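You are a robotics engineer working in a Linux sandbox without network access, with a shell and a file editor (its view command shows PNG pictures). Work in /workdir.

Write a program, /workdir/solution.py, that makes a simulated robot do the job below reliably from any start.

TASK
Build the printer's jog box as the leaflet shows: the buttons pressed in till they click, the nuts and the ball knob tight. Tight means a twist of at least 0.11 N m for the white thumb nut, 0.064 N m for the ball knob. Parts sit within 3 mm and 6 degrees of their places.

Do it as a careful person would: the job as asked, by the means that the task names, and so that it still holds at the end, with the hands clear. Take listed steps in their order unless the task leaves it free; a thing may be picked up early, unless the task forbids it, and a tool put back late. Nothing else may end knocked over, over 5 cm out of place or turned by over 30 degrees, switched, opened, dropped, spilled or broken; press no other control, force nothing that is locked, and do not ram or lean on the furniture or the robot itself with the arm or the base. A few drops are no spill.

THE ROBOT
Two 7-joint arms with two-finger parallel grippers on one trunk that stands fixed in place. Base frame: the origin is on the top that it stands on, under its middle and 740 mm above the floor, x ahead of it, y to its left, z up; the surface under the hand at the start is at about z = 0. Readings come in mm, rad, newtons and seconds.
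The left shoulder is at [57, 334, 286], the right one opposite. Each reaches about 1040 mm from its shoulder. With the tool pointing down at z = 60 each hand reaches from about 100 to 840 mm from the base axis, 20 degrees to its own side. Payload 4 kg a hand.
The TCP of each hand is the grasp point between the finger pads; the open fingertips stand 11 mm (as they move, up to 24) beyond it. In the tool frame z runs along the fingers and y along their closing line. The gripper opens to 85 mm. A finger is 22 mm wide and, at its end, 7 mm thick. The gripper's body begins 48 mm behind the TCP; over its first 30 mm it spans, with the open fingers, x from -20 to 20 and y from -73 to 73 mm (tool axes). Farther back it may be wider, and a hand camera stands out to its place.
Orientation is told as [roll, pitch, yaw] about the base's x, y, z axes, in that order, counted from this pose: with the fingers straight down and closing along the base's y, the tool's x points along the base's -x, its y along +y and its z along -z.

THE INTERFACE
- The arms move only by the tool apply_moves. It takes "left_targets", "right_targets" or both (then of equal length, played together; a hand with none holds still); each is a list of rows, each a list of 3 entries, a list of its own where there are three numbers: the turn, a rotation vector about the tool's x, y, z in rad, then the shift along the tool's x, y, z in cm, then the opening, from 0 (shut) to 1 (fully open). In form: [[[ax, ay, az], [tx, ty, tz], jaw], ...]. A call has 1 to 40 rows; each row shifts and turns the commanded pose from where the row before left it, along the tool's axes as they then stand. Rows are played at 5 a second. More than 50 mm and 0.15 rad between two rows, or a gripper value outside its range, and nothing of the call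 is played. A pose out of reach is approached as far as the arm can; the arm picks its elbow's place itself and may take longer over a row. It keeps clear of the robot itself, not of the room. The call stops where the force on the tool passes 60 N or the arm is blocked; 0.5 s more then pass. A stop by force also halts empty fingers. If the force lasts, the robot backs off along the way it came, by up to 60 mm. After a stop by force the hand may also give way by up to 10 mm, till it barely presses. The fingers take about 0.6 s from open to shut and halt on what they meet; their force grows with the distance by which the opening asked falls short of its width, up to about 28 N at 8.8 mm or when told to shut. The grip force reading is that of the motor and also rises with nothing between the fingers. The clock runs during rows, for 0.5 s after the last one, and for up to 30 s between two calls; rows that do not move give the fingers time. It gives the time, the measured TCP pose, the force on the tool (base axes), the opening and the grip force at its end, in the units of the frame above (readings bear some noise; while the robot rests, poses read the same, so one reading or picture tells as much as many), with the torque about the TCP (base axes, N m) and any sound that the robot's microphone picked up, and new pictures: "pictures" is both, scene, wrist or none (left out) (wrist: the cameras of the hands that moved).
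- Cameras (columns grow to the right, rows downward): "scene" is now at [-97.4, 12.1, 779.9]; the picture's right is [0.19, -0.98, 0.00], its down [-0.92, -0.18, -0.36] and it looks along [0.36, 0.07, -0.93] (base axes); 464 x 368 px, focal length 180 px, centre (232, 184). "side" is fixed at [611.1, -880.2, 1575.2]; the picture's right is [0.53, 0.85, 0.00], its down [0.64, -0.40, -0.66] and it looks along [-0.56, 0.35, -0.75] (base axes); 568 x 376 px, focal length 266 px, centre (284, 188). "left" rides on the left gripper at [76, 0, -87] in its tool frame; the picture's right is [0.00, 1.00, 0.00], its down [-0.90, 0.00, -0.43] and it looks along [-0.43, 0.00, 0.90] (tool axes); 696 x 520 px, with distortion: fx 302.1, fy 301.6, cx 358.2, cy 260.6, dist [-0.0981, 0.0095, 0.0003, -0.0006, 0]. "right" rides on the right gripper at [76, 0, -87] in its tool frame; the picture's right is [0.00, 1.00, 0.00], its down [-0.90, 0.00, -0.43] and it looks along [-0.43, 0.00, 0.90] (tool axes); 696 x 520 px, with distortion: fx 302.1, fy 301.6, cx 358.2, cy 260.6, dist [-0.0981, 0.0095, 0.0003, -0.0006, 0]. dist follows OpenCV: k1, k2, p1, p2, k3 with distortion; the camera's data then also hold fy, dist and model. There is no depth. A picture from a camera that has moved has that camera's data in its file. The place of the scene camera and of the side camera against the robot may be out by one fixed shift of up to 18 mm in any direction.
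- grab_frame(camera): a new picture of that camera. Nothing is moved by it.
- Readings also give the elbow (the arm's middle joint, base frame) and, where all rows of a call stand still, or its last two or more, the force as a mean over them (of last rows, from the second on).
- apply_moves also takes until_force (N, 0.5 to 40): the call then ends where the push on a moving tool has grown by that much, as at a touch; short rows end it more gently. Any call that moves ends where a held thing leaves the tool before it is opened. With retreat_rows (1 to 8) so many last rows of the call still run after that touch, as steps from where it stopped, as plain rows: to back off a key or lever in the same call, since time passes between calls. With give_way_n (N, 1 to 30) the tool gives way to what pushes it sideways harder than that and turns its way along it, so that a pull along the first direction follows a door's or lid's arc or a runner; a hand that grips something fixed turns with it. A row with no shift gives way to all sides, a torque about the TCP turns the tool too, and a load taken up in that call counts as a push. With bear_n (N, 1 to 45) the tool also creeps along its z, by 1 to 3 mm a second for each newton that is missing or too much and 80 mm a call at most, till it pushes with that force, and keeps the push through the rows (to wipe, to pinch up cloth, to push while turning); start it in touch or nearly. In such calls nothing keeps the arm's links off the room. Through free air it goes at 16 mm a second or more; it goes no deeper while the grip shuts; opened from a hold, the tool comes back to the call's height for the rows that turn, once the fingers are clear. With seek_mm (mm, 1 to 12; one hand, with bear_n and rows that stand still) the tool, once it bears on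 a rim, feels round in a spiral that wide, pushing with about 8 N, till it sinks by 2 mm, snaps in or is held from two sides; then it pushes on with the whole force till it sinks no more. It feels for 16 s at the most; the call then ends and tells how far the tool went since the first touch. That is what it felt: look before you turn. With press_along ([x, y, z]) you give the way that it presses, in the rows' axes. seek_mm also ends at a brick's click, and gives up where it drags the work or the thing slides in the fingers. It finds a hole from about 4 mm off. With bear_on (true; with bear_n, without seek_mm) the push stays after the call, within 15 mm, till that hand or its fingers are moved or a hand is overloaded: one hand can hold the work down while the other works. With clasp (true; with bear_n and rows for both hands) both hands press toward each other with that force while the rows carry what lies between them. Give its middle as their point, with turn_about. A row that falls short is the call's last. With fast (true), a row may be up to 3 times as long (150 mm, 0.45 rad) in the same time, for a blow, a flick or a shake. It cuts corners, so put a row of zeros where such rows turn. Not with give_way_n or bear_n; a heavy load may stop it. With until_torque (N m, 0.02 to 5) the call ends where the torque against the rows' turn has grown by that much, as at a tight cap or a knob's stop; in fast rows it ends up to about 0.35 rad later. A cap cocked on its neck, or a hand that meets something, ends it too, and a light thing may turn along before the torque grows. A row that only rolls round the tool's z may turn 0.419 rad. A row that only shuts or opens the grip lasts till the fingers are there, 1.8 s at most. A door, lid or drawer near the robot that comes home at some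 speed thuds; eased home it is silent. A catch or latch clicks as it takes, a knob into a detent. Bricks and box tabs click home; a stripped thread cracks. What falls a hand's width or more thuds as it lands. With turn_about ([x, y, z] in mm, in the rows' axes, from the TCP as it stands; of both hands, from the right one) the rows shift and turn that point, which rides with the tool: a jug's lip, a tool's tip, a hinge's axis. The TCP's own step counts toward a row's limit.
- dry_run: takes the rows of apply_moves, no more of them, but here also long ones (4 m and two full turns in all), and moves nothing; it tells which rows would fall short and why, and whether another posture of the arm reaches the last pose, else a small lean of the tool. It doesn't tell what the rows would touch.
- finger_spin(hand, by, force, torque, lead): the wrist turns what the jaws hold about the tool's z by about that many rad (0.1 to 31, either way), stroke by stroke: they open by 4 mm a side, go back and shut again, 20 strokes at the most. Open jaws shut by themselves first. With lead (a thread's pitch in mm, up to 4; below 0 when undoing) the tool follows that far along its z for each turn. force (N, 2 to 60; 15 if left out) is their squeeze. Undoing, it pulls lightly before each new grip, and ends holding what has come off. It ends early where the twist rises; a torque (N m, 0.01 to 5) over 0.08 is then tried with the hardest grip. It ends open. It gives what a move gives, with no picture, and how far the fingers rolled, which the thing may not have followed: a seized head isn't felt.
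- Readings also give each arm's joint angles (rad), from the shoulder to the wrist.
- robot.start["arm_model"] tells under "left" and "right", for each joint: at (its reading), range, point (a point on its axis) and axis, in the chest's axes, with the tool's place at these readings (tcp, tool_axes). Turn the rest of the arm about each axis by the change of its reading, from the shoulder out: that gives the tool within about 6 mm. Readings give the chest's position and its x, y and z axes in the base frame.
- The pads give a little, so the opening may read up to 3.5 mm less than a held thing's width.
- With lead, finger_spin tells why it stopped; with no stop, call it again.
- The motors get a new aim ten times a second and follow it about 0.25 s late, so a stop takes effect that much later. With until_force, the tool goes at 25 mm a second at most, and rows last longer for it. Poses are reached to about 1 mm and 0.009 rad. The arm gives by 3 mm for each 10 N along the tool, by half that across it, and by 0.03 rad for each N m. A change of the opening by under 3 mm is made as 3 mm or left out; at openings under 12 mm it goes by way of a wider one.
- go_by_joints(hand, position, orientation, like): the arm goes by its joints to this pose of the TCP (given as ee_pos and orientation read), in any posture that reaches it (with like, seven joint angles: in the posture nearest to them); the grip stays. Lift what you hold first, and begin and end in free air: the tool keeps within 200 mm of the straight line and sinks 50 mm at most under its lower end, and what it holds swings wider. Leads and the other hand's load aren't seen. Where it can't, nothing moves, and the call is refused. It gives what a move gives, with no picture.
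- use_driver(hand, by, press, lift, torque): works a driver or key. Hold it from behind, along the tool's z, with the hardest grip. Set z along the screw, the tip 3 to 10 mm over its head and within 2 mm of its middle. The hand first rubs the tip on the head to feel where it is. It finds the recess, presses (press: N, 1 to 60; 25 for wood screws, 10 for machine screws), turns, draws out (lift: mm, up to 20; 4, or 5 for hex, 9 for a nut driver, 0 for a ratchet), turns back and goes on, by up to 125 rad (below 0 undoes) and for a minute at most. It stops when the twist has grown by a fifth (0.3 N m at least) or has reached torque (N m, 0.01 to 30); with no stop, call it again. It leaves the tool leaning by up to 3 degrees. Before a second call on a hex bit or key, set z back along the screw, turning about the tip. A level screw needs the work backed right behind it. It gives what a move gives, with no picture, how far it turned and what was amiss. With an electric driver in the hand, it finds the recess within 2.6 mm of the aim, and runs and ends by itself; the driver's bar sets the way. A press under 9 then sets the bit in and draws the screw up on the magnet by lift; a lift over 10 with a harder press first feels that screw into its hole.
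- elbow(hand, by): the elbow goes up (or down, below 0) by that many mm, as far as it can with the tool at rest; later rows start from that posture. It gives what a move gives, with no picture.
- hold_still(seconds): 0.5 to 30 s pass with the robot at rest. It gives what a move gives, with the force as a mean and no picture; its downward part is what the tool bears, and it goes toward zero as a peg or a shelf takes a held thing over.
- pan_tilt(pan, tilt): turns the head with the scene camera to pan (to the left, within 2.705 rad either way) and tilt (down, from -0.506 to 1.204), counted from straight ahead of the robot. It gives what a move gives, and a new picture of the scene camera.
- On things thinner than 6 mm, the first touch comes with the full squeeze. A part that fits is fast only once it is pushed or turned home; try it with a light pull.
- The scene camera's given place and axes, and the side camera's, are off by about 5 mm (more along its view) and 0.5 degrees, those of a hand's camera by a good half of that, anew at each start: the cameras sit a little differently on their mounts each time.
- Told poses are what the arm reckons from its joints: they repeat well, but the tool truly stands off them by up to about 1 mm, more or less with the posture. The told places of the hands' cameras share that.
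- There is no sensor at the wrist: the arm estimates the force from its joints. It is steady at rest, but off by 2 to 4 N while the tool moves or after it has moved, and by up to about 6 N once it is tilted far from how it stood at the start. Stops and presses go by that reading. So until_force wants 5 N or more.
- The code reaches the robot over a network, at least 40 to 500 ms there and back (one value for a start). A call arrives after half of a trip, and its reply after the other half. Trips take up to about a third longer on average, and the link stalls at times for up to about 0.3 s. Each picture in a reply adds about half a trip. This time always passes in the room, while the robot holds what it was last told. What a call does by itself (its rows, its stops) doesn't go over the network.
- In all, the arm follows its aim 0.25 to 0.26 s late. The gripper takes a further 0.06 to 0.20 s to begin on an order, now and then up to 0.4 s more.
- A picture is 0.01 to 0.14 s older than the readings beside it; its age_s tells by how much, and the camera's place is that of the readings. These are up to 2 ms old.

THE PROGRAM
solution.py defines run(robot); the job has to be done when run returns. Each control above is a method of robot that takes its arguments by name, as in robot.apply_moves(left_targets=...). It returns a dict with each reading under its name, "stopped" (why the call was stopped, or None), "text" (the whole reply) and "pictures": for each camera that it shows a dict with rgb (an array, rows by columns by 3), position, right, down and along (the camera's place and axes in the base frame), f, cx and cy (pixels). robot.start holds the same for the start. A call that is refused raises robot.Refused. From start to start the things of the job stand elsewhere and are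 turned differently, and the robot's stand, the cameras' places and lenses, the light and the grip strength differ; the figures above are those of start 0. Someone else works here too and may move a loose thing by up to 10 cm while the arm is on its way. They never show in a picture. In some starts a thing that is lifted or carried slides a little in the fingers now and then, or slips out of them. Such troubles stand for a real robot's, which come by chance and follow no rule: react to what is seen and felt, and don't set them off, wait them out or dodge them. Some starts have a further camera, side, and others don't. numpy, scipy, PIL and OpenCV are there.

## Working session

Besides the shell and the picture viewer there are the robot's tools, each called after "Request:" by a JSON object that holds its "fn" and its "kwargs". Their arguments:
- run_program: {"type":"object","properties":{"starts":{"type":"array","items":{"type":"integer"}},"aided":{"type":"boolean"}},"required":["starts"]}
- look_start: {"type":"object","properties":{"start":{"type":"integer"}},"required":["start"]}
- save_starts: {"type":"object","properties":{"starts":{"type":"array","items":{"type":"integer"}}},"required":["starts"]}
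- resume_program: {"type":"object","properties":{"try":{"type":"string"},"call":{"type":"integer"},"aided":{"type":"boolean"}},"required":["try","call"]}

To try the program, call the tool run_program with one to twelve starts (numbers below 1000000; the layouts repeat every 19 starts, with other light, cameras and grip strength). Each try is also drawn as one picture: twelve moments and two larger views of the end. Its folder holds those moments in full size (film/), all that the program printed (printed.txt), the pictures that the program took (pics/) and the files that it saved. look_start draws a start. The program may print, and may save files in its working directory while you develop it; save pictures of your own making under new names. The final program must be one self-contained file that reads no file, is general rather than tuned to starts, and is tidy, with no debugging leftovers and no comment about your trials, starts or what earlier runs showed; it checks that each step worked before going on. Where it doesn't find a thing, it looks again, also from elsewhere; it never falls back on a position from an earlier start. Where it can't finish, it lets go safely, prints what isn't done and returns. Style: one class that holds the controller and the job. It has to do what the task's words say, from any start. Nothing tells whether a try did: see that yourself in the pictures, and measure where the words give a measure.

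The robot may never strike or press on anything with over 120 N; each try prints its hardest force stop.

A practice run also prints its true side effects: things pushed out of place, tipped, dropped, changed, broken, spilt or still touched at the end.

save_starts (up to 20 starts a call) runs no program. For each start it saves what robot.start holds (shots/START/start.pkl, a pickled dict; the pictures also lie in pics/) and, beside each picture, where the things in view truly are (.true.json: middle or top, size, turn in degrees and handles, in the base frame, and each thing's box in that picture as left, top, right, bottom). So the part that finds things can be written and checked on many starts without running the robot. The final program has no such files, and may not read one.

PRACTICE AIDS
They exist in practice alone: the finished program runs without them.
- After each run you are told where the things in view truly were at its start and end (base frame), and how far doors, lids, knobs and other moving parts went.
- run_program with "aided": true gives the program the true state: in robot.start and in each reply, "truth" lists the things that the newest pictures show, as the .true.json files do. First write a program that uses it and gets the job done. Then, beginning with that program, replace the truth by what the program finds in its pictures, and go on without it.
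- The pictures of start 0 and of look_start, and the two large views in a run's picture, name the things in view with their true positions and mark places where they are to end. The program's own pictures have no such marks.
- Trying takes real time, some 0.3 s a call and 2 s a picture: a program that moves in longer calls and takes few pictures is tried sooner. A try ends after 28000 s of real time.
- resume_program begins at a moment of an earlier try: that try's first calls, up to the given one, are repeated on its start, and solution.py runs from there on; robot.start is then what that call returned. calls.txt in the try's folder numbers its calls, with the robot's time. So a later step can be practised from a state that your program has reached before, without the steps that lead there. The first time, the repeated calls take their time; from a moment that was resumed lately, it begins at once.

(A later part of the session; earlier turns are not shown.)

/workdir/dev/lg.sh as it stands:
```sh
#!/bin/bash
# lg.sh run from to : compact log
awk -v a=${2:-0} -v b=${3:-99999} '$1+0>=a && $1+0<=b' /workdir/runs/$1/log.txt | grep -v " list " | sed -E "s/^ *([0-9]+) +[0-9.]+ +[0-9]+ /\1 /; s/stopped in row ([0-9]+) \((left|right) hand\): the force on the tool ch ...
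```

```bash
cd /workdir; grep -h YAW runs/023_*/log.txt | cut -c1-200; echo; for s in 59 66 67 68 70 74; do echo == $s; grep -n -i -E "SETBACK" runs/023_start$s/log.txt; done; wc -l src/*.py
```

```text
 273  666.9 1240 l YAW nut before -39.0 -90.0 q7 0.375 tool 1.688
 277  671.4 1249 l YAW nut after -46.0 -90.0 q7 0.539 tool 1.483
 351  963.0 1703 l YAW nut before 170.0 -91.0 q7 1.152 tool 0.604
 355  967.5 1712 l YAW nut after 161.0 -91.0 q7 1.3 tool 0.41
 732 1690.8 2655 r YAW ball before 60.0 -91.0 q7 -1.094 tool 2.944
 736 1695.3 2663 r YAW ball after 56.0 -91.0 q7 -1.175 tool 2.85
 314  684.4 1371 l YAW nut before 61.0 -90.0 q7 0.653 tool 1.346
 318  687.8 1381 l YAW nut after 52.0 -90.0 q7 0.81 tool 1.15
 360  894.8 1724 l YAW nut before 104.0 -91.0 q7 1.995 tool -0.539
 364  898.9 1732 l YAW nut after 94.0 -91.0 q7 2.155 tool -0.738
 696 1559.7 2648 r YAW ball before -82.0 -90.0 q7 -0.808 tool -3.091
 700 1563.6 2657 r YAW ball after -84.0 -91.0 q7 -0.894 tool 3.088
 310  690.7 1309 l YAW nut before 128.0 -90.0 q7 0.588 tool 1.478
 314  695.0 1318 l YAW nut after 120.0 -90.0 q7 0.745 tool 1.278
 359  907.3 1677 l YAW nut before 23.0 -91.0 q7 1.998 tool -0.389
 363  911.1 1686 l YAW nut after 14.0 -91.0 q7 2.152 tool -0.588
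 709 1619.8 2611 r YAW ball before -88.0 -91.0 q7 -0.309 tool -2.293
 713 1623.9 2618 r YAW ball after -91.0 -91.0 q7 -0.391 tool -2.389
 323  654.1 1297 l YAW nut before 130.0 -88.0 q7 1.421 tool 0.428
 327  657.9 1306 l YAW nut after 121.0 -88.0 q7 1.592 tool 0.224
 380  885.6 1660 l YAW nut before 71.0 -89.0 q7 0.838 tool 0.939
 384  889.1 1669 l YAW nut after 65.0 -89.0 q7 0.99 tool 0.741
 769 1617.7 2673 r YAW ball before 7.0 -89.0 q7 -0.798 tool -3.033
 773 1621.5 2682 r YAW ball after 5.0 -90.0 q7 -0.881 tool -3.133
 282  683.0 1323 l YAW nut before 151.0 -91.0 q7 1.283 tool 0.616
 286  687.4 1331 l YAW nut after 150.0 -91.0 q7 1.443 tool 0.416
 331  924.8 1733 l YAW nut before 134.0 -92.0 q7 0.546 tool 1.547
 335  929.7 1742 l YAW nut after 125.0 -92.0 q7 0.691 tool 1.346
 681 1677.2 2752 r YAW ball before -104.0 -91.0 q7 -0.969 tool -3.081
 685 1681.4 2761 r YAW ball after -108.0 -91.0 q7 -1.052 tool 3.103
 259  578.1 1132 l YAW nut before -153.0 -90.0 q7 1.946 tool -0.191
 263  582.1 1141 l YAW nut after -160.0 -90.0 q7 2.117 tool -0.388
 322  810.6 1516 l YAW nut before -29.0 -90.0 q7 0.548 tool 1.36
 326  814.1 1527 l YAW nut after -39.0 -90.0 q7 0.696 tool 1.161
 667 1482.4 2390 r YAW ball before -44.0 -92.0 q7 -0.766 tool -3.033
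 671 1485.9 2398 r YAW ball after -49.0 -94.0 q7 -0.846 tool -3.133

== 59
137: 292  700.0 1282 l SETBACK RuntimeError: the part is no longer there
== 66
36:  97  189.8  430 r SETBACK RuntimeError: the part slipped out of the fingers
127: 263  439.8  926 l SETBACK RuntimeError: the part is no longer there
== 67
81: 195  366.6  707 l SETBACK RuntimeError: the part slipped out of the fingers
== 68
== 70
== 74
  200 src/a_geometry.py
  137 src/b_parts.py
  229 src/c_fitting.py
  182 src/d_finding.py
  262 src/e_planning.py
  821 src/f_job.py
 1831 total
```

```bash
cd /workdir; cat src/f_job.py | sed -n 1,420p
```

```text
# ---------------------------------------------------------------- the job

# Where the left hand looks at the table from: x, y, yaw, pitch. The right hand mirrors it.
STATIONS = ([(440, 210, 0.5, 0), (260, 170, 1.57, -0.1), (300, 280, 3.1, -0.1), (340, 370, 4.4, -0.2)],
            [(300, 520, 4.6, 0), (450, 400, 2.0, 0), (450, 120, 1.2, 0), (330, 20, 3.1, -0.1), (200, 100, 3.3, -0.2)])
# Where a part that catches is tried next: along the pads, along the closing line, and turned.
PECKS = [(0, 0, 0), (0.7, 0, 0), (-0.7, 0, 0), (0, 0.7, 0), (0, -0.7, 0), (1.2, 0.3, 0.012), (-1.2, -0.3, -0.012),
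         (0.4, -0.4, -0.02), (-0.4, 0.4, 0.02)]
SETBACKS = (RuntimeError, ValueError, IndexError)


class JogBoxBuilder:
    """Drives one arm at a time, keeps track of what stands where, and goes through the leaflet's steps.

    A thing is a record of kind, body and pose. A held part also has a grip, the tool's pose in its
    frame, and a fitted one a seat, its pose in the case's frame. Setbacks are raised as RuntimeError.
    """

    def __init__(self, robot):
        self.robot, self.readings = robot, robot.start
        self.shapes = kit_shapes()
        self.hand, self.held = 'right', None
        self.opening = dict.fromkeys(SIDES, OPEN)
        self.mounts, self.gains = dict.fromkeys(SIDES, np.zeros(6)), {}
        self.board = self.leaflet = self.case = None
        self.loose, self.fitted, self.blanks, self.mishaps = [], [], [], []
        self.searches = 0

    # ------------------------------------------------------------ readings and plain moves

    def tool(self):
        axes = Rotation.from_euler('xyz', self.readings[self.hand + '_orientation']).as_matrix()
        return frame(self.readings[self.hand + '_ee_pos'], axes @ DOWN)

    def width(self):
        return self.readings[self.hand + '_grip_width']

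    def call(self, control, **arguments):
        try:
            return getattr(self.robot, control)(**arguments)
        except self.robot.Refused as refusal:
            raise RuntimeError(f'{control} was refused: {refusal}') from refusal

    def targets(self, poses):
        steps = invert(np.array([self.tool()] + poses[:-1])) @ poses
        return [[turn_between(frame(), step).tolist(), (step[:3, 3] / 10).tolist(), self.opening[self.hand] / OPEN]
                for step in steps]

    def play(self, poses, **options):
        """Plays a row for each pose. Only a call with options is meant to be stopped; any other then backs out."""
        start, rows = self.tool(), self.targets(poses)
        give = 0.4 * norm(self.readings[self.hand + '_ft_force'])
        for first in range(0, len(rows), 40):
            self.readings = self.call('apply_moves', **{self.hand + '_targets': rows[first:first + 40]}, **options)
            if self.held and (self.width() < self.held.width - 6 or 'left the tool' in self.readings['text']):
                self.held.pose = dropped(self.held.body, self.held_pose(), self.grounds()[0])
                self.held = None
                raise RuntimeError('the part slipped out of the fingers')
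            if self.readings['stopped']:
                break
        reason = self.readings['stopped']
        if not options and (reason or norm((self.tool() - poses[-1])[:3, 3]) > 12 + give):
            self.mishaps.append(self.tool())
            if reason:
                way = [start] + poses[:resemblance(np.array(poses), self.tool()).argmax()]
                self.play(paced([self.tool()] + way[:-8:-1], 20), until_force=30)
            raise RuntimeError(reason or 'the arm fell short')

    def move(self, goal, stride=20, **options):
        self.play(paced([self.tool(), goal], stride, eased=not options), **options)

    def back_off(self, distance):
        self.move(self.tool() @ frame(-distance * Z))

    def settle(self, goal, points=np.zeros((1, 3))):
        """Corrects the tool till these points of its frame stand where the goal has them."""
        self.move(goal)
        for _ in range(4):
            tool = self.tool()
            miss = carry(goal, points) - carry(tool, points)
            if norm(miss * [1, 1, 0.4]).max() < 0.35:
                break
            spin = turn_between(tool, goal) * (len(points) > 1)
            self.play([nudge(tool, 0.7 * miss.mean(0), 0.7 * spin, points.mean(0))])

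    def lower(self, depth, force=6, stride=1.2):
        """Goes straight down till it meets something; gives how far it got."""
        start = self.tool()
        self.move(nudge(start, -depth * Z), stride, until_force=force)
        return (start - self.tool())[2, 3]

    def set_opening(self, opening):
        self.opening[self.hand] = min(opening, OPEN)
        self.play([self.tool()])

    # ------------------------------------------------------------ getting about

    def things(self, but=None):
        clutter = self.board and self.thing('clutter', frame(self.board.pose[:3, 3]))
        everything = [self.board, self.leaflet, self.case, clutter] + self.loose + self.fitted
        return [thing for thing in everything if thing and thing is not but and thing is not self.held]

    def held_pose(self):
        return self.tool() @ invert(self.held.grip)

    def strain(self, hand, tools):
        """Cost of each of these poses for an arm; its wrist must stay off the wall behind the leaflet."""
        limit = self.leaflet.pose[0, 3] + 140 if self.leaflet else np.inf
        return np.where(tools[:, 0, 3] - (WRIST + 50) * tools[:, 0, 2] < limit, posture(hand, tools)[1], np.inf)

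    def effort(self, hand, tools):
        """Cost of taking a hand to each of these poses; it is higher near where something went wrong."""
        rolled = abs(posture(hand, tools)[0] - self.readings[hand + '_joint angles'][6])
        distance = norm(tools[:, :3, 3] - self.readings[hand + '_ee_pos'])
        shunned = sum(4 * resemblance(tools, mishap) for mishap in self.mishaps)
        journey = 0.35 * rolled + distance / 400 + (hand != self.hand)
        return self.strain(hand, tools) + shunned + journey + lean(tools) ** 2

    def use(self, hand):
        """Goes on with this hand. An arm that is in a mirrored posture is first brought back to its usual one."""
        if hand != self.hand:
            self.park()
            self.hand = hand
        joints = self.readings[hand + '_joint angles']
        if (abs(joints[0]) > 2.2 or min(joints[1], joints[5]) < -0.3) and self.travel(open_air(hand)):
            pose = {'position': self.readings[hand + '_ee_pos'], 'orientation': self.readings[hand + '_orientation']}
            with contextlib.suppress(*SETBACKS):
                self.readings = self.call('go_by_joints', hand=hand, like=USUAL_JOINTS, **pose)

    def park(self):
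        self.opening[self.hand] = OPEN
        self.travel_to_best(frame((330, 560 * SIDES[self.hand], 260), downward(YAWS)))

    def travel(self, goal, beyond=()):
        """Goes to a pose over all that is in the way; tells whether the arm can, and can go on beyond it."""
        start = self.tool()
        probes = hand_probes(self.width(), max(self.opening[self.hand], self.width()))
        if self.held:
            probes = np.r_[probes, carry(invert(self.held.grip), self.held.body.skin.spots)]
        heights, detour = widened(relief(self.things()), 20, columns=()), [drawn_out(start), drawn_out(goal)]
        for stops, floor, slope in (([], 45, 0), (detour, 45, 0), (detour, 25, 1)):
            across = sweep(self.hand, [start, *stops, goal], self.readings[self.hand + '_joint angles'][6])
            lift = 15 - gaps(across, probes, np.maximum(heights, floor))[0]
            needed = np.where(lift > 0, across[:, 2, 3] + lift, 0)
            levels = (needed - slope * norm(across[:, None, :2, 3] - across[:, :2, 3])).max(1)
            across[:, 2, 3] = np.maximum(across[:, 2, 3], levels)
            legs = [([start, across[0]], 20), (across, 30 if self.held else 42), ([across[-1], goal], 20)]
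            poses = sum((paced(path, stride) for path, stride in legs), [])
            if levels.max() < 400 and self.reaches(poses[::-(len(poses) // 36 + 1)][::-1] + list(beyond)):
                self.play(poses)
                return True
        return False

    def reaches(self, poses):
        return 'short' not in self.call('dry_run', **{self.hand + '_targets': self.targets(poses)})['text']

    def travel_to_best(self, goals, costs=0, beyond=None):
        """Goes to the cheapest of these poses that is in reach, if need be by way of open air; gives its index."""
        costs = costs + self.effort(self.hand, goals)
        for _ in range(2):
            for index in candidates(goals, costs, 10):
                if self.travel(goals[index], [] if beyond is None else [beyond[index]]):
                    return index
            self.move(self.tool() @ frame(-20 * Z), 5, until_force=20)
            self.travel(open_air(self.hand))
        raise RuntimeError('there is no way for the arm')

    # ------------------------------------------------------------ looking

    def look(self):
        picture = self.call('grab_frame', camera=self.hand)['pictures'][self.hand]
        view = make_view(picture, self.hand, self.tool(), self.width())
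        if self.hand in self.gains:
            adjust(view, self.mounts[self.hand], self.gains[self.hand])
        return view

    def unblocked(self, views, but=None):
        """The views with the other known things as blockers, and without the leaflet's drawings."""
        blockers = [(thing.body, thing.pose) for thing in self.things(but) if thing is not self.board]
        views = [changed(view, blockers=blockers, clear=view.clear.copy()) for view in views]
        for view in views:
            hide(view, self.leaflet.body.solids, self.leaflet.pose, 0)
            if self.board and not any(part.kind == 'panel' for part in self.loose):
                hide(view, self.board.body.solids[1:], self.board.pose, 1)
            if self.held:
                hide(view, self.held.body.solids, view.tool @ invert(self.held.grip), 4)
            if self.case:
                beside = changed(view, clear=np.ones_like(view.clear))
                hide(beside, self.case.body.solids, self.case.pose, 0)
                view.on_case = beside.clear == 0
        return views

    def look_round(self, thing, count=2):
        """Close views of a thing from different sides."""
        place = carry(thing.pose, thing.body.middle)
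        tools = sightings(place, 160 + thing.body.radius)
        eyes = carry(tools, [EYE])[:, 0]
        rays = place + np.linspace(0.2, 1, 20)[:, None] * (eyes - place)[:, None]
        hidden = (rays[..., 2] < widened(relief(self.things(but=thing)), 14)[cells(rays)]).any(1)
        tight = gaps(tools, hand_probes(OPEN), widened(relief(self.things()), 20))[0] < 15
        costs = np.where(tight, np.inf, norm(eyes - place) / 30 + 8 * hidden)
        if not self.held:
            far = {hand: norm(place - shoulder(hand)) / 150 for hand in SIDES}
            self.use(min(SIDES, key=lambda hand: (costs + self.effort(hand, tools)).min() + far[hand]))
            self.opening[self.hand] = OPEN
        views = []
        for _ in range(count):
            index = self.travel_to_best(tools, costs)
            views.append(self.look())
            costs = costs + 8 * np.maximum(1 - norm(unit(eyes - place) - unit(eyes[index] - place)), 0)
        return views

    def survey(self, stations):
        """Views of the whole table, from both hands."""
        views = []
        for hand in sorted(SIDES, key=lambda hand: hand != self.hand):
            self.use(hand)
            side, self.opening[hand] = SIDES[hand], OPEN
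            for x, y, yaw, pitch in stations:
                if self.travel(frame((x, side * y, 250), downward(side * yaw, pitch))):
                    views.append(self.look())
        return views

    def thing(self, kind, pose):
        return Record(kind=kind, body=self.shapes[kind], pose=pose)

    def find_level(self, kind, *search):
        return self.thing(kind, find_flat(self.shapes[kind], *search))

    def take_stock(self):
        """Finds everything, and the true mounts of the cameras."""
        self.use('left')
        views = self.survey(STATIONS[0])
        for hand in SIDES:
            self.gains[hand] = white_balance([view for view in views if view.hand == hand])
        for view in views:
            adjust(view, self.mounts[view.hand], self.gains[view.hand])
        self.leaflet = self.find_level('leaflet', views, 0, range(420, 620, 40), range(-300, 350, 50))
        self.find_case(views)
        panel = self.find_level('panel', views, REST_TOP, range(120, 600, 40), range(-400, 560, 40))
        self.loose = [panel]
        for hand in ('right', 'left'):
            self.calibrate(hand)
        for view in views:
            view.pose = view.told @ offset(self.mounts[view.hand])
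        bare = self.unblocked(views)
        for view, thing in itertools.product(bare, (self.case, panel)):
            hide(view, thing.body.solids, thing.pose, 2)
        x, y, _ = self.case.pose[:3, 3]
        self.board = self.find_level('board', bare, 0, x + np.arange(-80, 81, 40), y + np.arange(-80, 81, 40))
        self.list_parts(views)

    def landmark(self):
        """The body that shows where the case stands, and its pose in the case's frame."""
        panels = [(part.body, part.seat) for part in self.fitted if part.kind == 'panel']
        return panels[0] if panels else (self.shapes['case'], frame())

    def find_case(self, views=None):
        """Searches the table for the case, in these views or in new ones."""
        body, seat = self.landmark()
        views = self.unblocked(views or self.look_round(self.case, 3), but=self.case)
        for view in views:
            view.blockers = [blocker for blocker in view.blockers if blocker[0] is self.leaflet.body]
        pose = find_flat(body, views, BOARD_TOP + seat[2, 3], range(180, 500, 40), range(-300, 320, 40))
        self.case = self.thing('case', pose)
        self.set_case(pose)

    def set_case(self, pose):
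        self.case.pose = frame((*pose[:2, 3], BOARD_TOP), turn(heading(pose[:3, 0]) * Z))
        for part in self.fitted:
            part.pose = self.case.pose @ part.seat

    def find_panel(self, views):
        """Searches the table for a panel that has been dropped or moved."""
        self.loose = [part for part in self.loose if part.kind != 'panel']
        xs, ys = range(120, 600, 60), range(-400, 600, 60)
        pose = find_fallen(self.shapes['panel'], self.unblocked(views), xs, ys, self.grounds())
        self.loose.append(self.thing('panel', pose))

    def calibrate(self, hand):
        """Turns the camera round over the case, and finds the mount for which all those views agree."""
        self.use(hand)
        place, views = self.case.pose[:3, 3], []
        rolls = np.array([-2.1, -0.7, 0.7, 2.1]) * (-1 if self.readings[hand + '_joint angles'][6] > 0 else 1)
        for roll, height in zip(rolls, (170, 120, 120, 170)):
            yaw = np.pi + heading(place - shoulder(hand)) - SIDES[hand] * roll
            if self.travel(frame(place + height * Z, downward(yaw))):
                views.append(self.look())

        def scene(numbers):
            pose = nudge(self.case.pose, numbers[6:9] * [1, 1, 0], numbers[8] * Z)
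            return [(self.case.body, pose, changed(view, pose=view.told @ offset(numbers))) for view in views]

        numbers = fit(scene, [3, 3, 3, 0.005, 0.005, 0.005, 4, 4, 0.03], (14, 10, 7, 5, 3, 2, 2), most=600)
        items = scene(numbers)
        if len(views) < 3 or edge_support(self.case.body, items[0][1], [view for _, _, view in items]) < 0.25:
            raise RuntimeError('the case was not made out')
        self.mounts[hand] = numbers[:6]
        self.set_case(items[0][1])

    def grounds(self, but=None):
        """Maps of the broad surfaces that a small part can lie on, and of all that it can lean on."""
        large = [thing for thing in self.things(but) if thing.kind in ('board', 'case', 'panel')]
        broad = cv2.morphologyEx(relief(large), cv2.MORPH_OPEN, np.ones((9, 9), np.uint8))
        return cv2.erode(broad, None), cv2.dilate(relief(large + self.fitted), None)

    def list_parts(self, views):
        """Makes the list of small parts that are still to be fitted anew from these views."""
        wanted = [kind for kind, _, _ in STEPS[len(self.fitted):] if kind != 'panel']
        self.loose = [part for part in self.loose if part.kind == 'panel']
        grounds, views, found = self.grounds(), self.unblocked(views), []
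        for kind in sorted(set(wanted)):
            how, body = KINDS[kind], self.shapes[kind]
            axes = tipped([0, 0.3, np.pi / 2], spins=(0, np.pi / 2)[:1 + (kind in ('radio', 'battery'))])
            places, strengths = blobs(views, body, how, grounds)
            for place, strength in zip(places[:12], strengths):
                showing = views_of(place, views)
                if showing and not self.taken(place):
                    pose = recognise(body, place, axes, showing, grounds, 0.15)
                    doubts = sum(norm((blank - place)[:2]) < 25 for blank in self.blanks)
                    score = likeness(body, pose, showing) * min(strength / 0.25, 1) / 2 ** doubts
                    found.append((score * (3 if kind == 'joystick' and score > 0.15 else 1), kind, pose))
        for score, kind, pose in sorted(found, key=lambda entry: -entry[0]):
            if score > 0.04 and kind in wanted and not self.taken(carry(pose, self.shapes[kind].middle)):
                wanted.remove(kind)
                self.loose.append(self.thing(kind, pose))

    def taken(self, place, but=None):
        """Whether the robot itself or a known part stands at a place."""
        if any(norm(place[:2] - (x, y)) < radius for x, y, radius in COLUMNS):
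            return True
        covered = any(part.kind == 'panel' for part in self.fitted)
        return any(norm((carry(part.pose, part.body.middle) - place) * [1, 1, 0.5]) < KINDS[part.kind].radius + 6
                   for part in self.loose + self.fitted
                   if part is not but and part.kind != 'panel' and not (covered and part.kind in ('radio', 'battery')))

    def examine(self, part):
        """Looks at a loose part closely and puts its kind and pose right; tells whether it is there."""
        if part.kind == 'panel':
            return self.examine_panel(part)
        there = False
        for count in (2, 3):
            pictures, expected = self.look_round(part, count), carry(part.pose, part.body.middle)
            views = self.unblocked(pictures, but=part)
            score, kind, pose = self.pick_out(part, views)
            if score > 0.17:
                vars(part).update(vars(self.thing(kind, pose)), views=views)
                self.check_neighbours(part, pictures)
                there = score > 0.23 or count == 3
                if there and norm(carry(part.pose, part.body.middle) - expected) < 20 + 25 * (score > 0.33):
                    break
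        return there

    def examine_panel(self, panel):
        for _ in range(2):
            panel.views = self.unblocked(self.look_round(panel), but=panel)
            panel.pose = refine(panel.body, panel.pose, panel.views, [4, 4, 2, 0.02, 0.02, 0.03], (10, 6, 4, 3, 2))
            if likeness(panel.body, panel.pose, panel.views) > 0.42:
                return True
            xs, ys = panel.pose[:2, 3:] + np.arange(-100, 101, 50)
            poses = panel.pose, find_fallen(panel.body, panel.views, xs, ys, self.grounds(but=panel))
            panel.pose = max(poses, key=lambda pose: likeness(panel.body, pose, panel.views))
        return likeness(panel.body, panel.pose, panel.views) > 0.25

    def pick_out(self, part, views):
        """What close views show where a part is expected, or round about: likeness, kind and pose."""
        how, grounds, expected = KINDS[part.kind], self.grounds(), carry(part.pose, part.body.middle)
        places, strengths = blobs(views, part.body, how, grounds)
        places = [expected] + [place for place in places[strengths > 0.1] if 8 < norm((place - expected)[:2]) < 140]
        rivals = {kind for kind, _, _ in STEPS[len(self.fitted):] if KINDS[kind].paint == how.paint} | {part.kind}
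        best = 0, None, None
        for place in [place for place in places if not self.taken(place, but=part)][:4]:
            for kind in sorted(rivals):
                pose, score = study(self.shapes[kind], KINDS[kind], place, grounds, views)
                score *= (1 if place is expected else 0.85) * (1 if kind == part.kind else 0.9)
                if score > best[0] and not self.taken(carry(pose, self.shapes[kind].middle), but=part):
                    best = score, kind, pose
            if best[0] > 0.3:
                break
        return best

    def check_neighbours(self, part, pictures):
        """Puts right the poses of the loose parts beside this one, which the fingers have to pass."""
        for other in self.loose:
            place = carry(other.pose, other.body.middle)
            if other is not part and other.kind != 'panel' and norm((place - part.pose[:3, 3])[:2]) < 65:
                views = self.unblocked(pictures, but=other)
                pose, score = study(other.body, KINDS[other.kind], place, self.grounds(), views)
                if score > 0.23:
                    other.pose = pose

    def locate(self, kind):
        """A loose part of this kind, freshly looked at."""
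        while True:
            alike = [part for part in self.loose if KINDS[part.kind].paint == KINDS[kind].paint]
            for part in sorted(alike, key=lambda part: (part.kind != kind, norm((part.pose - self.tool())[:3, 3]))):
                if not self.examine(part):
                    self.loose = [other for other in self.loose if other is not part]
                    self.blanks.append(part.pose[:3, 3])
                elif part.kind == kind:
                    return part
            self.search(kind)

    def search(self, kind):
        """Looks over the whole table and into the case again, from other places each time."""
        if self.searches == 5:
            raise RuntimeError('the part is nowhere to be seen')
        stations, self.searches = STATIONS[self.searches % 2], self.searches + 1
        views = self.look_round(self.case) + self.survey(stations)
        (self.find_panel if kind == 'panel' else self.list_parts)(views)

    # ------------------------------------------------------------ picking up and putting down

    def pick(self, part, faces, grips, costs, rests):
        """Takes a part by the cheapest grip that lets it be set down in one of the rests; tells if there is one."""
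        heights, tools = relief(self.things(but=part)), part.pose @ grips
        behind = -carry(invert(grips), part.body.corners)[..., 2].min(1)
        ways = list(itertools.product(SIDES, (14, 7)))
```

```bash
cd /workdir; sed -n 420,821p src/f_job.py
```

```text
        ways = list(itertools.product(SIDES, (14, 7)))
        room = {spare: crowding(tools, hand_probes(faces.width, faces.width + spare), heights) + 14 / spare
                for spare in (14, 7)}
        costs = np.where(behind < PALM - 4, costs, np.inf)
        costs = np.concatenate([costs + room[spare] + self.effort(hand, tools) for hand, spare in ways])
        probes, refusals = hand_probes(faces.width + 7), 0
        for choice in candidates(np.tile(tools, (4, 1, 1)), costs, 150, np.repeat([0, 1], 2 * len(tools))):
            (hand, spare), index = ways[choice // len(tools)], choice % len(tools)
            ends = rests @ squared(faces, grips[index])
            ends = ends[self.strain(hand, ends) < 3]
            if refusals == 10 or not len(ends) or np.isinf(crowding(ends, probes, heights)).all():
                continue
            self.use(hand)
            if self.opening[hand] != faces.width + spare:
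                self.set_opening(faces.width + spare)
            distance = min(behind[index] + fingertip(faces.width) + 10, 50)
            if self.travel(tools[index] @ frame(-distance * Z), beyond=[tools[index]]):
                self.grasp(part, faces, grips[index])
                return True
            refusals += 1
        return False

    def grasp(self, part, faces, grip):
        """From just over a part: makes sure that it is still there, goes down and closes on it."""
        views = self.unblocked([self.look()], but=part)
        spread = [2, 2, 0, 0, 0, 0.05] if tilt(part.pose) < 1e-3 else [2, 2, 2, 0.05, 0.05, 0.05]
        poses = [refine(part.body, part.pose, part.views + 2 * views, spread)]
        poses.append(refine(part.body, poses[0], views, [3, 3, 0, 0, 0, 0.03], (7, 5, 3, 2, 2)))
        supports = np.array([edge_support(part.body, pose, views) for pose in poses]) * [1, 0.75]
        part.pose = poses[supports.argmax()]
        if supports.max() < 0.28:
            raise RuntimeError('the part is no longer there')
        self.close_at(part.pose @ grip, faces.width)
        miss = (invert(part.pose @ grip) @ self.tool())[:3, 3] * [1, 0, 1]
        self.held, part.grip, part.width = part, squared(faces, grip) @ frame(miss), faces.width
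        self.move(nudge(self.tool(), 15 * Z - 8 * self.tool()[:3, 2]), 8)

    def close_at(self, goal, width):
        """Feels its way down to a pose, and there closes the fingers on something of this width."""
        self.settle(goal @ frame(-8 * Z), np.array([fingertip(width) * Z]))
        self.move(goal, 3, until_force=8)
        arrived = norm((self.tool() - goal)[:3, 3]) < 3
        if arrived:
            self.set_opening(0)
        if not -4.5 < self.width() - width < 2.5:
            self.mishaps.append(goal)
            raise RuntimeError('the fingers did not close on the part' if arrived else 'the fingers met something')

    def rests(self, part, axes=np.eye(3)):
        """Poses in which a part can be set down on the board, within easy reach, and a cost for each."""
        if part.kind == 'panel':
            return self.board.pose[None] @ frame((67, 250, REST_TOP)), np.zeros(1)
        spots = carry(self.board.pose, list(itertools.product(range(-110, 111, 22), range(-330, 331, 22), [BOARD_TOP])))
        room = clearance(widened(relief(self.things(but=part)), 0) < BOARD_TOP + 1)[cells(spots)]
        handy = np.all([norm((spots - shoulder(hand))[:, :2]) > 270 for hand in SIDES], 0) & (spots[:, 0] > 240)
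        costs = np.maximum(65 - room, 0) / 10 + norm(spots - part.pose[:3, 3]) / 200
        costs = np.where(handy & (room > 38), costs, np.inf)
        best = np.argsort(costs)[:min(40, np.isfinite(costs).sum())]
        poses = centred(part.body, turn(np.outer(YAWS, Z)) @ axes, spots[best, None]).reshape(-1, 4, 4)
        return dropped(part.body, poses, self.grounds()[0]), np.repeat(costs[best], len(YAWS))

    def stand_up(self, part):
        """Sets a part that leans, lies or is hard to reach upright on the board, or at least nearer to that.

        An upturned part is laid on its side. One that cannot be turned where it lies is taken to where it can.
        """
        how = KINDS[part.kind]
        if not how.length:
            part.pose = frame(part.pose[:3, 3], turn(heading(part.pose[:3, 2]) * Z) @ turn(tilt(part.pose) * Y))
        turns = [0 * X]
        if tilt(part.pose) > 0.7:
            turns += [how.lying * way for way in (X, -X, Y, -Y)[2 * (not how.length):]] + [np.pi * Y]
        for axes, faces in itertools.product(turn(turns), how.pinches):
            grips, costs = turning_grips(faces, part.pose, axes)
            if len(grips) and self.pick(part, faces, grips, costs, self.rests(part, axes)[0]):
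                return self.put_down(axes)
        self.drag(part)

    def drag(self, part):
        """With a fingertip on it, draws a part that cannot be gripped toward where there is more room."""
        heights, middle = relief(self.things(but=part)), carry(part.pose, part.body.middle)
        spots = carry(part.pose, part.body.skin.spots)
        room, ways = clearance(widened(heights, 0) < spots[:, 2].min() + 4), turn(np.outer(YAWS, Z))[:, :, 0]
        way = ways[room[cells(middle + np.multiply.outer([10, 20, 30, 40], ways))].sum(0).argmax()]
        on_top = (spots[:, 2] > relief([part])[cells(spots)] - 1) & (part.body.skin.normals @ part.pose[2, :3] > 0.7)
        tools = touches(spots[on_top])
        tips = carry(tools, [fingertip(0) * Z])[:, 0]
        costs = crowding(tools, hand_probes(0), heights) + (norm(tips - middle) - 0.7 * (tips - middle) @ way) / 5
        self.use(min(SIDES, key=lambda hand: (costs + self.effort(hand, tools)).min()))
        self.set_opening(0)
        self.travel_to_best(nudge(tools, 15 * Z), costs, beyond=tools)
        self.lower(22, 9, stride=2)
        self.move(nudge(self.tool(), 40 * way), 4, until_force=25)
        part.pose = nudge(part.pose, 30 * way)
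        self.move(nudge(self.tool(), 30 * Z))

    def put_down(self, axes=np.eye(3)):
        """Sets the held part down on the board with these axes; if that is not upright, where it can be turned so."""
        part, heights = self.held, relief(self.things())
        poses, costs = self.rests(part, axes)
        tools, probes = poses @ part.grip, hand_probes(self.width() + 7)
        costs = costs + crowding(nudge(tools, 2 * Z), probes, heights)
        if axes[2, 2] < 0.9:
            middles, yaws = carry(poses, [part.body.middle])[:, 0], heading(poses[:, :3, 2].T)
            onward = [frame(middles + 8 * Z, downward(yaws + spin, pitch)) @ frame(-18 * Z)
                      for spin, pitch in ((0, 0.75), (np.pi, -0.75))]
            costs = costs + np.min([np.minimum(crowding(tools, probes, heights) + self.strain(hand, tools), 20)
                                    for tools in onward for hand in SIDES], 0)
        index = self.travel_to_best(nudge(tools, 14 * Z), costs, beyond=tools)
        self.lower(self.tool()[2, 3] - tools[index, 2, 3] + 4, stride=2)
        self.release()
        self.back_off(45)

    def release(self):
        part, part.pose, self.held = self.held, self.held_pose(), None
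        self.set_opening(self.width() + 8)

    def let_go(self):
        """After a setback: sets down what the hand holds, on the board or else right there, and draws the hand back."""
        with contextlib.suppress(*SETBACKS):
            if self.held:
                return self.put_down()
        with contextlib.suppress(*SETBACKS):
            if self.held:
                self.lower(self.tool()[2, 3], stride=4)
                self.release()
        with contextlib.suppress(*SETBACKS):
            if not self.held and not self.opening[self.hand]:
                self.set_opening(self.width() + 10)
            self.back_off(np.clip(130 - self.tool()[2, 3], 5, 40))

    # ------------------------------------------------------------ fitting

    def seats(self, kind, x, y):
        """The poses in the case's frame in which a part is home, and the lowest to which the fingers can bring it."""
        how = KINDS[kind]
        spins = how.spins if kind != 'panel' else np.zeros(1)
        ledge = how.entry if how.entry in (RIB_TOP, PANEL_TOP) else 0
        return frame((x, y, how.home), turn(np.outer(spins, Z))), max(how.home, ledge - how.tips)

    def fetch(self, kind, x, y):
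        """Gets a part of this kind into a hand, upright and held from above."""
        how, (seats, lowest) = KINDS[kind], self.seats(kind, x, y)
        for _ in range(5):
            part = self.locate(kind)
            grips, rests = plain_grips(how), nudge(self.case.pose @ seats, (lowest + 2 - how.home) * Z)
            if (kind == 'panel' or tilt(part.pose) < 1e-3) and self.pick(part, how.pinches[0], grips, 0, rests):
                return part
            self.stand_up(part)
        raise RuntimeError('the part does not stay upright')

    def sight_part(self, view, reaches=(7, 5, 3, 2, 2)):
        """Finds how the held part sits in the fingers, in which it may have slid down."""
        part, how, level = self.held, KINDS[self.held.kind], view.tool @ frame(axes=DOWN)
        views, start = [changed(view, pose=invert(level) @ view.pose, blockers=[])], invert(level) @ self.held_pose()
        spread = [1.5, 0.5, 0.15, 0.004, 0.015, 0.025 * bool(how.length)]
        if part.kind == 'panel':
            spread = [1.5, 1.5, 2, 0.02, 0.02, 0.02]
        pose = refine(part.body, start, views, spread, reaches)
        best, spread[2] = 1.2 * edge_support(part.body, pose, views), 1.5
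        for slide in np.arange(5, min(how.band[1] - how.tips - 2, 14), 4):
            slid = refine(part.body, nudge(start, -slide * Z), views, spread, (7, 5, 3, 2, 2))
            support = edge_support(part.body, slid, views)
            if support > best and (start - slid)[2, 3] > 3:
                best, pose = support, slid
        if tilt(pose) < 0.04 and part.kind != 'panel':
            pose = nudge(pose, spin=swing(pose[:3, 2], Z))
        part.grip = invert(level @ pose) @ view.tool
        if tilt(pose) > 0.2:
            raise RuntimeError('the part has turned in the fingers')

    def sight_case(self, view, slack):
        """Finds the case, by its panel once that is on; gives its pose as this arm has it, or None if it is gone."""
        view.blockers = [(other.body, self.held_pose() if other is self.held else other.pose)
                         for other in self.fitted + self.loose]
        body, seat = self.landmark()
        guesses = [self.case.pose @ seat]
        if slack > 2:
            spread = [slack, slack, 0, 0, 0, slack / 100]
            guesses.append(climb(body, guesses * 6, self.unblocked([view]), spread, rounds=7, batch=96))
        spread = [slack, slack, 1, 0.003, 0.003, slack / 150]
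        poses = [refine(body, guess, [view], spread, (10, 7, 5, 3, 2, 2), 400) for guess in guesses]
        supports = [edge_support(body, pose, [view]) for pose in poses]
        if max(supports) < 0.25:
            return None
        case = poses[np.argmax(supports)] @ invert(seat)
        self.set_case(case)
        return nudge(self.case.pose, (case - self.case.pose)[2, 3] * Z)

    def sight_shaft(self, view, case):
        """Where the joystick's shaft stands in the case's frame; it has some play in its bay."""
        joystick = next(part for part in self.fitted if part.kind == 'joystick')
        return (invert(case) @ refine(joystick.body, case @ joystick.seat, [view], [0.7, 0.7, 0, 0, 0, 0]))[:2, 3]

    def approach(self, part, x, y):
        """Takes the held part high over its seat, looking at both on the way; gives the seat and the case's pose."""
        how = KINDS[part.kind]
        for _ in range(3):
            seats, lowest = self.seats(part.kind, x, y)
            tools = nudge(self.case.pose @ seats, (lowest + 2 - how.home) * Z) @ part.grip
            costs = crowding(tools, hand_probes(how.width + 8), relief(self.things()))
            aside = 90 * self.case.pose[:3, 0] if part.kind == 'panel' else 35 * tools[:, :3, 0]
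            seat = seats[self.travel_to_best(nudge(tools, (SHAFT_TOP + 12 - lowest) * Z - aside), costs, beyond=tools)]
            view = self.look()
            self.sight_part(view)
            case = self.sight_case(view, 5)
            if case is not None:
                if part.kind in ('collar', 'ball'):
                    seat[:2, 3] = self.sight_shaft(view, case)
                self.move(nudge(case @ seat, (SHAFT_TOP + 12 - how.home) * Z) @ part.grip)
                return seat, case
            self.find_case()
        raise RuntimeError('the case was not made out')

    def enter(self, part, seat, case):
        """Lowers the held part into its seat as far as the fingers can; where it catches, tries a little aside."""
        how, lowest = KINDS[part.kind], self.seats(part.kind, 0, 0)[1]
        feet = [(*stud, 0) for stud in STUDS] if part.kind == 'panel' else [(0, 0, 0)]

        def over(height, miss=np.zeros(6)):
            return nudge(case @ seat, self.tool()[:3, :3] @ miss[:3] + (height - how.home) * Z, miss[3:]) @ part.grip

        def height():
            return (invert(case) @ self.held_pose())[2, 3]

        self.move(over(how.entry + 14), 10, until_force=10)
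        for x, y, spin in PECKS:
            self.move(over(how.entry + 5), 4)
            view = self.look()
            self.sight_part(view, (7, 5, 3, 2, 2) if how.length else (3, 2, 2))
            case = case if part.kind == 'panel' else self.sight_case(view, 1)
            if case is None:
                return False
            goal = over(how.entry + 3, np.array([x, y, 0, 0, 0, spin * (part.kind in BAYS)]) * (not how.torque))
            self.settle(goal, carry(invert(part.grip), feet))
            end = how.entry - 2 if how.torque else lowest
            self.lower(height() + 3 - end, stride=max(1.2, (how.entry - lowest) / 8))
            aside = norm((self.held_pose() - case @ seat)[:2, 3])
            if how.torque and aside < 0.7 and abs(height() - how.entry + 1) < 2.5:
                return True
            if not how.torque and (x, y, spin) == PECKS[-1] and height() > how.entry - 2:
                self.play([self.tool()] * 2, bear_n=10, seek_mm=3)
            if not how.torque and height() < (how.entry + lowest) / 2:
                return True
            if part.kind != 'panel':
                part.grip = frame((height() - np.clip(height(), how.entry - 2, how.entry + 0.5)) * Z) @ part.grip
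        self.move(nudge(self.tool(), 10 * Z))
        return False

    def admit(self, part, seat):
        """Counts a part as fitted."""
        self.loose, part.seat = [other for other in self.loose if other is not part], seat
        self.fitted.append(part)
        self.set_case(self.case.pose)

    def go_over(self, part):
        """Takes the open hand over a fitted part and finds the case anew; gives the tool's pose for gripping it."""
        how = KINDS[part.kind]
        grips, self.opening[self.hand] = part.seat @ plain_grips(how), how.width + 10
        tools = nudge(self.case.pose @ grips, (self.seats(part.kind, 0, 0)[1] + 2 - how.home) * Z)
        costs = crowding(tools, hand_probes(how.width + 10), relief(self.things(but=part)))
        grip = grips[self.travel_to_best(nudge(tools, 40 * Z), costs)]
        case = self.sight_case(self.look(), 3)
        if case is None:
            self.find_case()
            raise RuntimeError('the case has been moved')
        return case @ grip

    def screw(self, part):
        """With the fingers round a nut or the ball: turns it till it is tight, and then a little further."""
        how = KINDS[part.kind]
        reach = how.tips + fingertip(how.width)
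        height = min(self.tool()[2, 3] - BOARD_TOP - reach, how.entry - 1)
        for _ in range(7):
            self.readings = self.call('finger_spin', hand=self.hand, by=31, force=15, torque=how.torque, lead=1)
            self.opening[self.hand] = self.width()
            height = max(height - abs(self.readings['fingers rolled']) / (2 * np.pi), how.home)
            if self.width() < how.width:
                raise RuntimeError('it has come off its thread')
            tight = 'torque asked for' in self.readings['text']
            if tight:
                self.set_opening(0)
                self.move(self.tool() @ frame(axes=turn(how.extra * Z)))
                self.set_opening(how.width + 8)
            case = self.sight_case(self.look(), 5)
            if tight:
                return
            if case is not None:
                axes = downward(heading(-self.tool()[:3, 0]))
                self.settle(frame(carry(case, (*part.seat[:2, 3], height + reach)), axes), np.array([20 * Z]))
        raise RuntimeError('it does not get tight')

    def press(self, part, force):
        """Presses on a fitted part with the fingertips; gives how far it stands proud, and whether it clicked."""
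        how = KINDS[part.kind]
        opening = 15 if part.kind == 'collar' else 0
        spot = carry(part.pose, (*how.at, how.top + fingertip(opening)))
        self.move(nudge(self.tool(), max(spot[2] + 14 - self.tool()[2, 3], 0) * Z))
        self.set_opening(opening)
        self.move(frame((*spot[:2], self.tool()[2, 3]), downward(heading(-self.tool()[:3, 0]))))
        self.lower(self.tool()[2, 3] - spot[2] + 3 + 0.4 * force, force, stride=2)
        proud, clicked = self.tool()[2, 3] - spot[2], 'heard' in self.readings['text']
        self.move(nudge(self.tool(), (20 + 0.4 * force) * Z))
        return proud, clicked

    def fasten(self, part):
        """Screws or presses a part home, and checks by touch that it is."""
        how = KINDS[part.kind]
        if how.torque:
            self.screw(part)
        for _ in range(2):
            proud, clicked = self.press(part, how.force)
            if abs(proud) < 2 and (clicked or how.force < 20):
                return
        if not -2 < proud < 0.8:
            raise RuntimeError(f'it stands {proud:.1f} mm off its seat')

    def mount(self, kind, x, y):
        """Fetches a part, brings it into its seat and fastens it."""
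        part = self.fetch(kind, x, y)
        for _ in range(2):
            seat, case = self.approach(part, x, y)
            if self.enter(part, seat, case):
                if not KINDS[kind].torque:
                    self.release()
                self.held = None
                self.admit(part, seat)
                return self.fasten(part)
        raise RuntimeError('the part does not go in')

    def salvage(self, kind, x, y):
        """A part that was last known at its seat may be in it after all: feels for it, and fastens it if so."""
        how, seat = KINDS[kind], self.seats(kind, x, y)[0][0]
        for part in self.loose:
            if part.kind == kind and norm((part.pose - self.case.pose @ seat)[:2, 3]) < 25 and not self.held:
                self.admit(part, seat)
                goal = self.go_over(part)
                proud, _ = self.press(part, 8)
                if not -2 < proud < (8 if how.torque else 3):
                    raise RuntimeError('it is not in its seat')
                if how.torque:
                    self.set_opening(how.width + 10)
                    self.close_at(nudge(goal, max(proud, 0) * Z), how.width)
                return self.fasten(part)

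    def do_step(self, kind, x, y):
        done, self.mishaps, self.searches = len(self.fitted), [], 0
        for attempt, way in itertools.product(range(7), (self.mount, self.salvage)):
            try:
                if attempt in (3, 5) and way == self.mount:
                    self.search(kind)
                way(kind, x, y)
            except SETBACKS as setback:
                print(f'{kind}: {setback}')
                self.loose, self.fitted = self.loose + self.fitted[done:], self.fitted[:done]
                self.let_go()
            if len(self.fitted) > done:
                return
        raise RuntimeError(f'the {kind} could not be fitted')

    def put_back(self, home):
        """Screwing makes the box wander: slides it back by the panel's tab."""
        panel, ends = next(part for part in self.fitted if part.kind == 'panel'), [(0, 100, 0), (0, -100, 0)]
        for _ in range(3):
            goal = self.go_over(panel)
            if not 2 < norm(carry(self.case.pose, ends) - carry(home, ends)).max() < 60:
                return
            self.close_at(goal, KINDS['panel'].width)
            self.move(home @ invert(self.case.pose) @ self.tool(), 2, until_force=20)
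            self.set_opening(self.width() + 10)
            self.set_case(home)
            self.back_off(45)

    def attempt(self, action, tries):
        for left in reversed(range(tries)):
            try:
                return action()
            except SETBACKS as setback:
                print(setback)
                if not left:
                    raise
                self.let_go()

    def build(self):
        try:
            self.attempt(self.take_stock, 3)
            home = self.case.pose
            for step in STEPS:
                self.do_step(*step)
            self.attempt(lambda: self.put_back(home), 3)
        except SETBACKS as setback:
            left = ', '.join(kind for kind, _, _ in STEPS[len(self.fitted):])
            print(f'Stopped, as {setback}. Not fitted: {left or "nothing"}')
            self.let_go()
        try:
            self.park()
        except SETBACKS as setback:
            print(f'The hand is not parked: {setback}')


def run(robot):
    JogBoxBuilder(robot).build()
```

```bash
cd /workdir; W=220 dev/lg.sh 023_start70 268 335; ls runs/023_start70 | grep -v '^v0' | head -30; tail -5 runs/023_start70/printed.txt
```

```text
268 l settle 5 [[0.22,0.45,-0.14]]
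269 l mv 7 uf6 [391.0,4.6,91.5] [0.0,0.0,1.831] F [0.6,-0.2,1.7] w 24.0 STOP6 
269 l peck 1 tool xy [0.37,0.22] yaw -0.0 over entry -0.5
269 l ENTER nut True pecks 1
270 l spin {'stopped': None,'t': 577.6,'fingers rolled': 15.708,'strokes': 6} M [0.18,0.1,0.02] [390.1,3.9,89.5] [0.01,0.003,-1.307]
271 l case [339.98,100.54,8.18] moved [-0.0,-1.01]  -0.4 | TRUE d[-0.0,0.5,0.5] tilt 0 yaw 0.0 z[8.0,65.0] sup 0.70
276 l settle 5 [[-0.38,0.13,-0.52]]
277 l spin {'stopped': None,'t': 655.0,'fingers rolled': 15.708,'strokes': 6} M [0.12,0.19,-0.02] [388.4,3.6,86.3] [0.014,0.01,-1.309]
278 l case [338.97,100.68,8.21] moved [-1.02,0.14]  -0.8 | TRUE d[-0.0,0.7,0.5] tilt 0 yaw -1.0 z[8.0,65.0] sup 0.69
280 l settle 2 [[-0.13,-0.25,0.05]]
281 l spin {'stopped': 'the twist at the wrist rose to the torque asked for','t': 683.0,'fingers rolled': 2.077,'strokes': 3} M [0.22,0.21,0.05] [387.9,3.2,86.2] [0.004,0.003,0.616]
282 l YAW nut before 151.0 -91.0 q7 1.283 tool 0.616
286 l case [338.37,101.42,8.18] moved [-0.6,0.74]  -1.0 | TRUE d[0.4,1.4,0.5] tilt 0 yaw -1.0 z[8.0,65.0] sup 0.74
286 l YAW nut after 150.0 -91.0 q7 1.443 tool 0.416
290 l mv 11 uf8 [387.5,3.8,96.9] [0.002,0.002,0.416] F [0.5,-1.1,1.9] w 0.0 STOP11 
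291 l press nut -0.4 False
291 l ==== STEP 5 nut
297 l examined True nut [499.1,-100.1,7.1] tilt 0 yaw -88.5 | TRUE d[0.1,0.9,0.1] tilt 0 yaw -52.0 z[0.0,14.0] like 0.22
300 l grasp lean 0 rel 0 w 23.4 open 37.4
302 l settle 1 [[0.24,0.24,-0.09]]
303 l mv 3 uf8 [499.4,-100.2,28.1] [0.0,-0.005,0.026] F [0.7,-1.8,0.1] w 37.5 
305 l grasped nut [499.2,-100.3,7.1] tilt 0 yaw -88.5 | TRUE d[0.2,0.7,-23.9] tilt 1 yaw -52.0 z[24.0,38.0] w 23.5
308 l held nut [315.0,224.4,110.3] tilt 0 yaw -45.8 | TRUE d[1.0,1.4,-0.7] tilt 1 yaw -9.0 z[104.0,119.0] slid [-1.62,0.05,-0.01] [-0.0,0.0,0.0] like 0.19
308 l case [338.2,101.0,7.92] moved [-0.17,-0.42]  -1.0 | TRUE d[0.2,1.0,0.5] tilt 0 yaw -1.0 z[8.0,65.0] sup 0.69
310 l mv 3 uf10 [287.8,198.3,106.7] [0.005,-0.004,0.761] F [-0.1,-1.1,0.3] w 23.5 
312 l held nut [288.9,197.3,77.7] tilt 0 yaw -45.8 | TRUE d[0.9,0.3,-1.3] tilt 1 yaw -9.0 z[71.0,86.0] slid [0.17,-0.08,-0.0] [-0.0,0.0,0.0] like 0.16
312 l case [338.85,100.69,7.98] moved [0.65,-0.3]  -1.0 | TRUE d[0.8,0.7,0.5] tilt 0 yaw -1.0 z[8.0,65.0] sup 0.69
317 l settle 5 [[-0.13,0.6,-0.41]]
318 l mv 7 uf6 [288.5,197.5,90.9] [-0.002,0.0,0.772] F [2.4,-0.8,0.0] w 23.5 STOP7 
318 l peck 1 tool xy [-0.17,0.58] yaw 4.0 over entry -1.7
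318 l ENTER nut True pecks 1
319 l spin {'stopped': None,'t': 812.7,'fingers rolled': 15.184,'strokes': 6} M [-0.04,0.34,0.0] [290.5,198.1,88.2] [-0.002,0.007,-1.854]
320 l case [339.19,101.42,7.77] moved [0.34,0.73]  -1.7 | TRUE d[0.2,-0.6,0.5] tilt 0 yaw -2.0 z[8.0,65.0] sup 0.69
322 l settle 2 [[-0.06,0.25,-0.15]]
323 l spin {'stopped': None,'t': 885.2,'fingers rolled': 15.359,'strokes': 6} M [0.2,0.25,0.01] [291.8,200.9,86.0] [-0.002,0.011,-1.515]
324 l case [339.34,102.01,7.93] moved [0.15,0.59]  -1.9 | TRUE d[-0.7,0.0,0.5] tilt 0 yaw -2.0 z[8.0,65.0] sup 0.70
329 l settle 5 [[-0.52,-0.23,0.23]]
330 l spin {'stopped': 'the twist at the wrist rose to the torque asked for','t': 924.8,'fingers rolled': 3.142,'strokes': 4} M [0.16,0.1,-0.09] [291.8,200.1,85.0] [0.004,0.005,1.547]
331 l YAW nut before 134.0 -92.0 q7 0.546 tool 1.547
335 l case [339.69,103.51,8.12] moved [0.35,1.49]  -2.0 | TRUE d[-0.3,0.5,0.5] tilt 0 yaw -2.0 z[8.0,65.0] sup 0.67
335 l YAW nut after 125.0 -92.0 q7 0.691 tool 1.346
calls.txt
film
film.png
log.txt
pics
printed.txt
solution.py
step00.pkl
step01.pkl
step02.pkl
step03.pkl
step04.pkl
step05.pkl
step06.pkl
step07.pkl
step08.pkl
step09.pkl
step10.pkl
step11.pkl
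step12.pkl
step13.pkl
```

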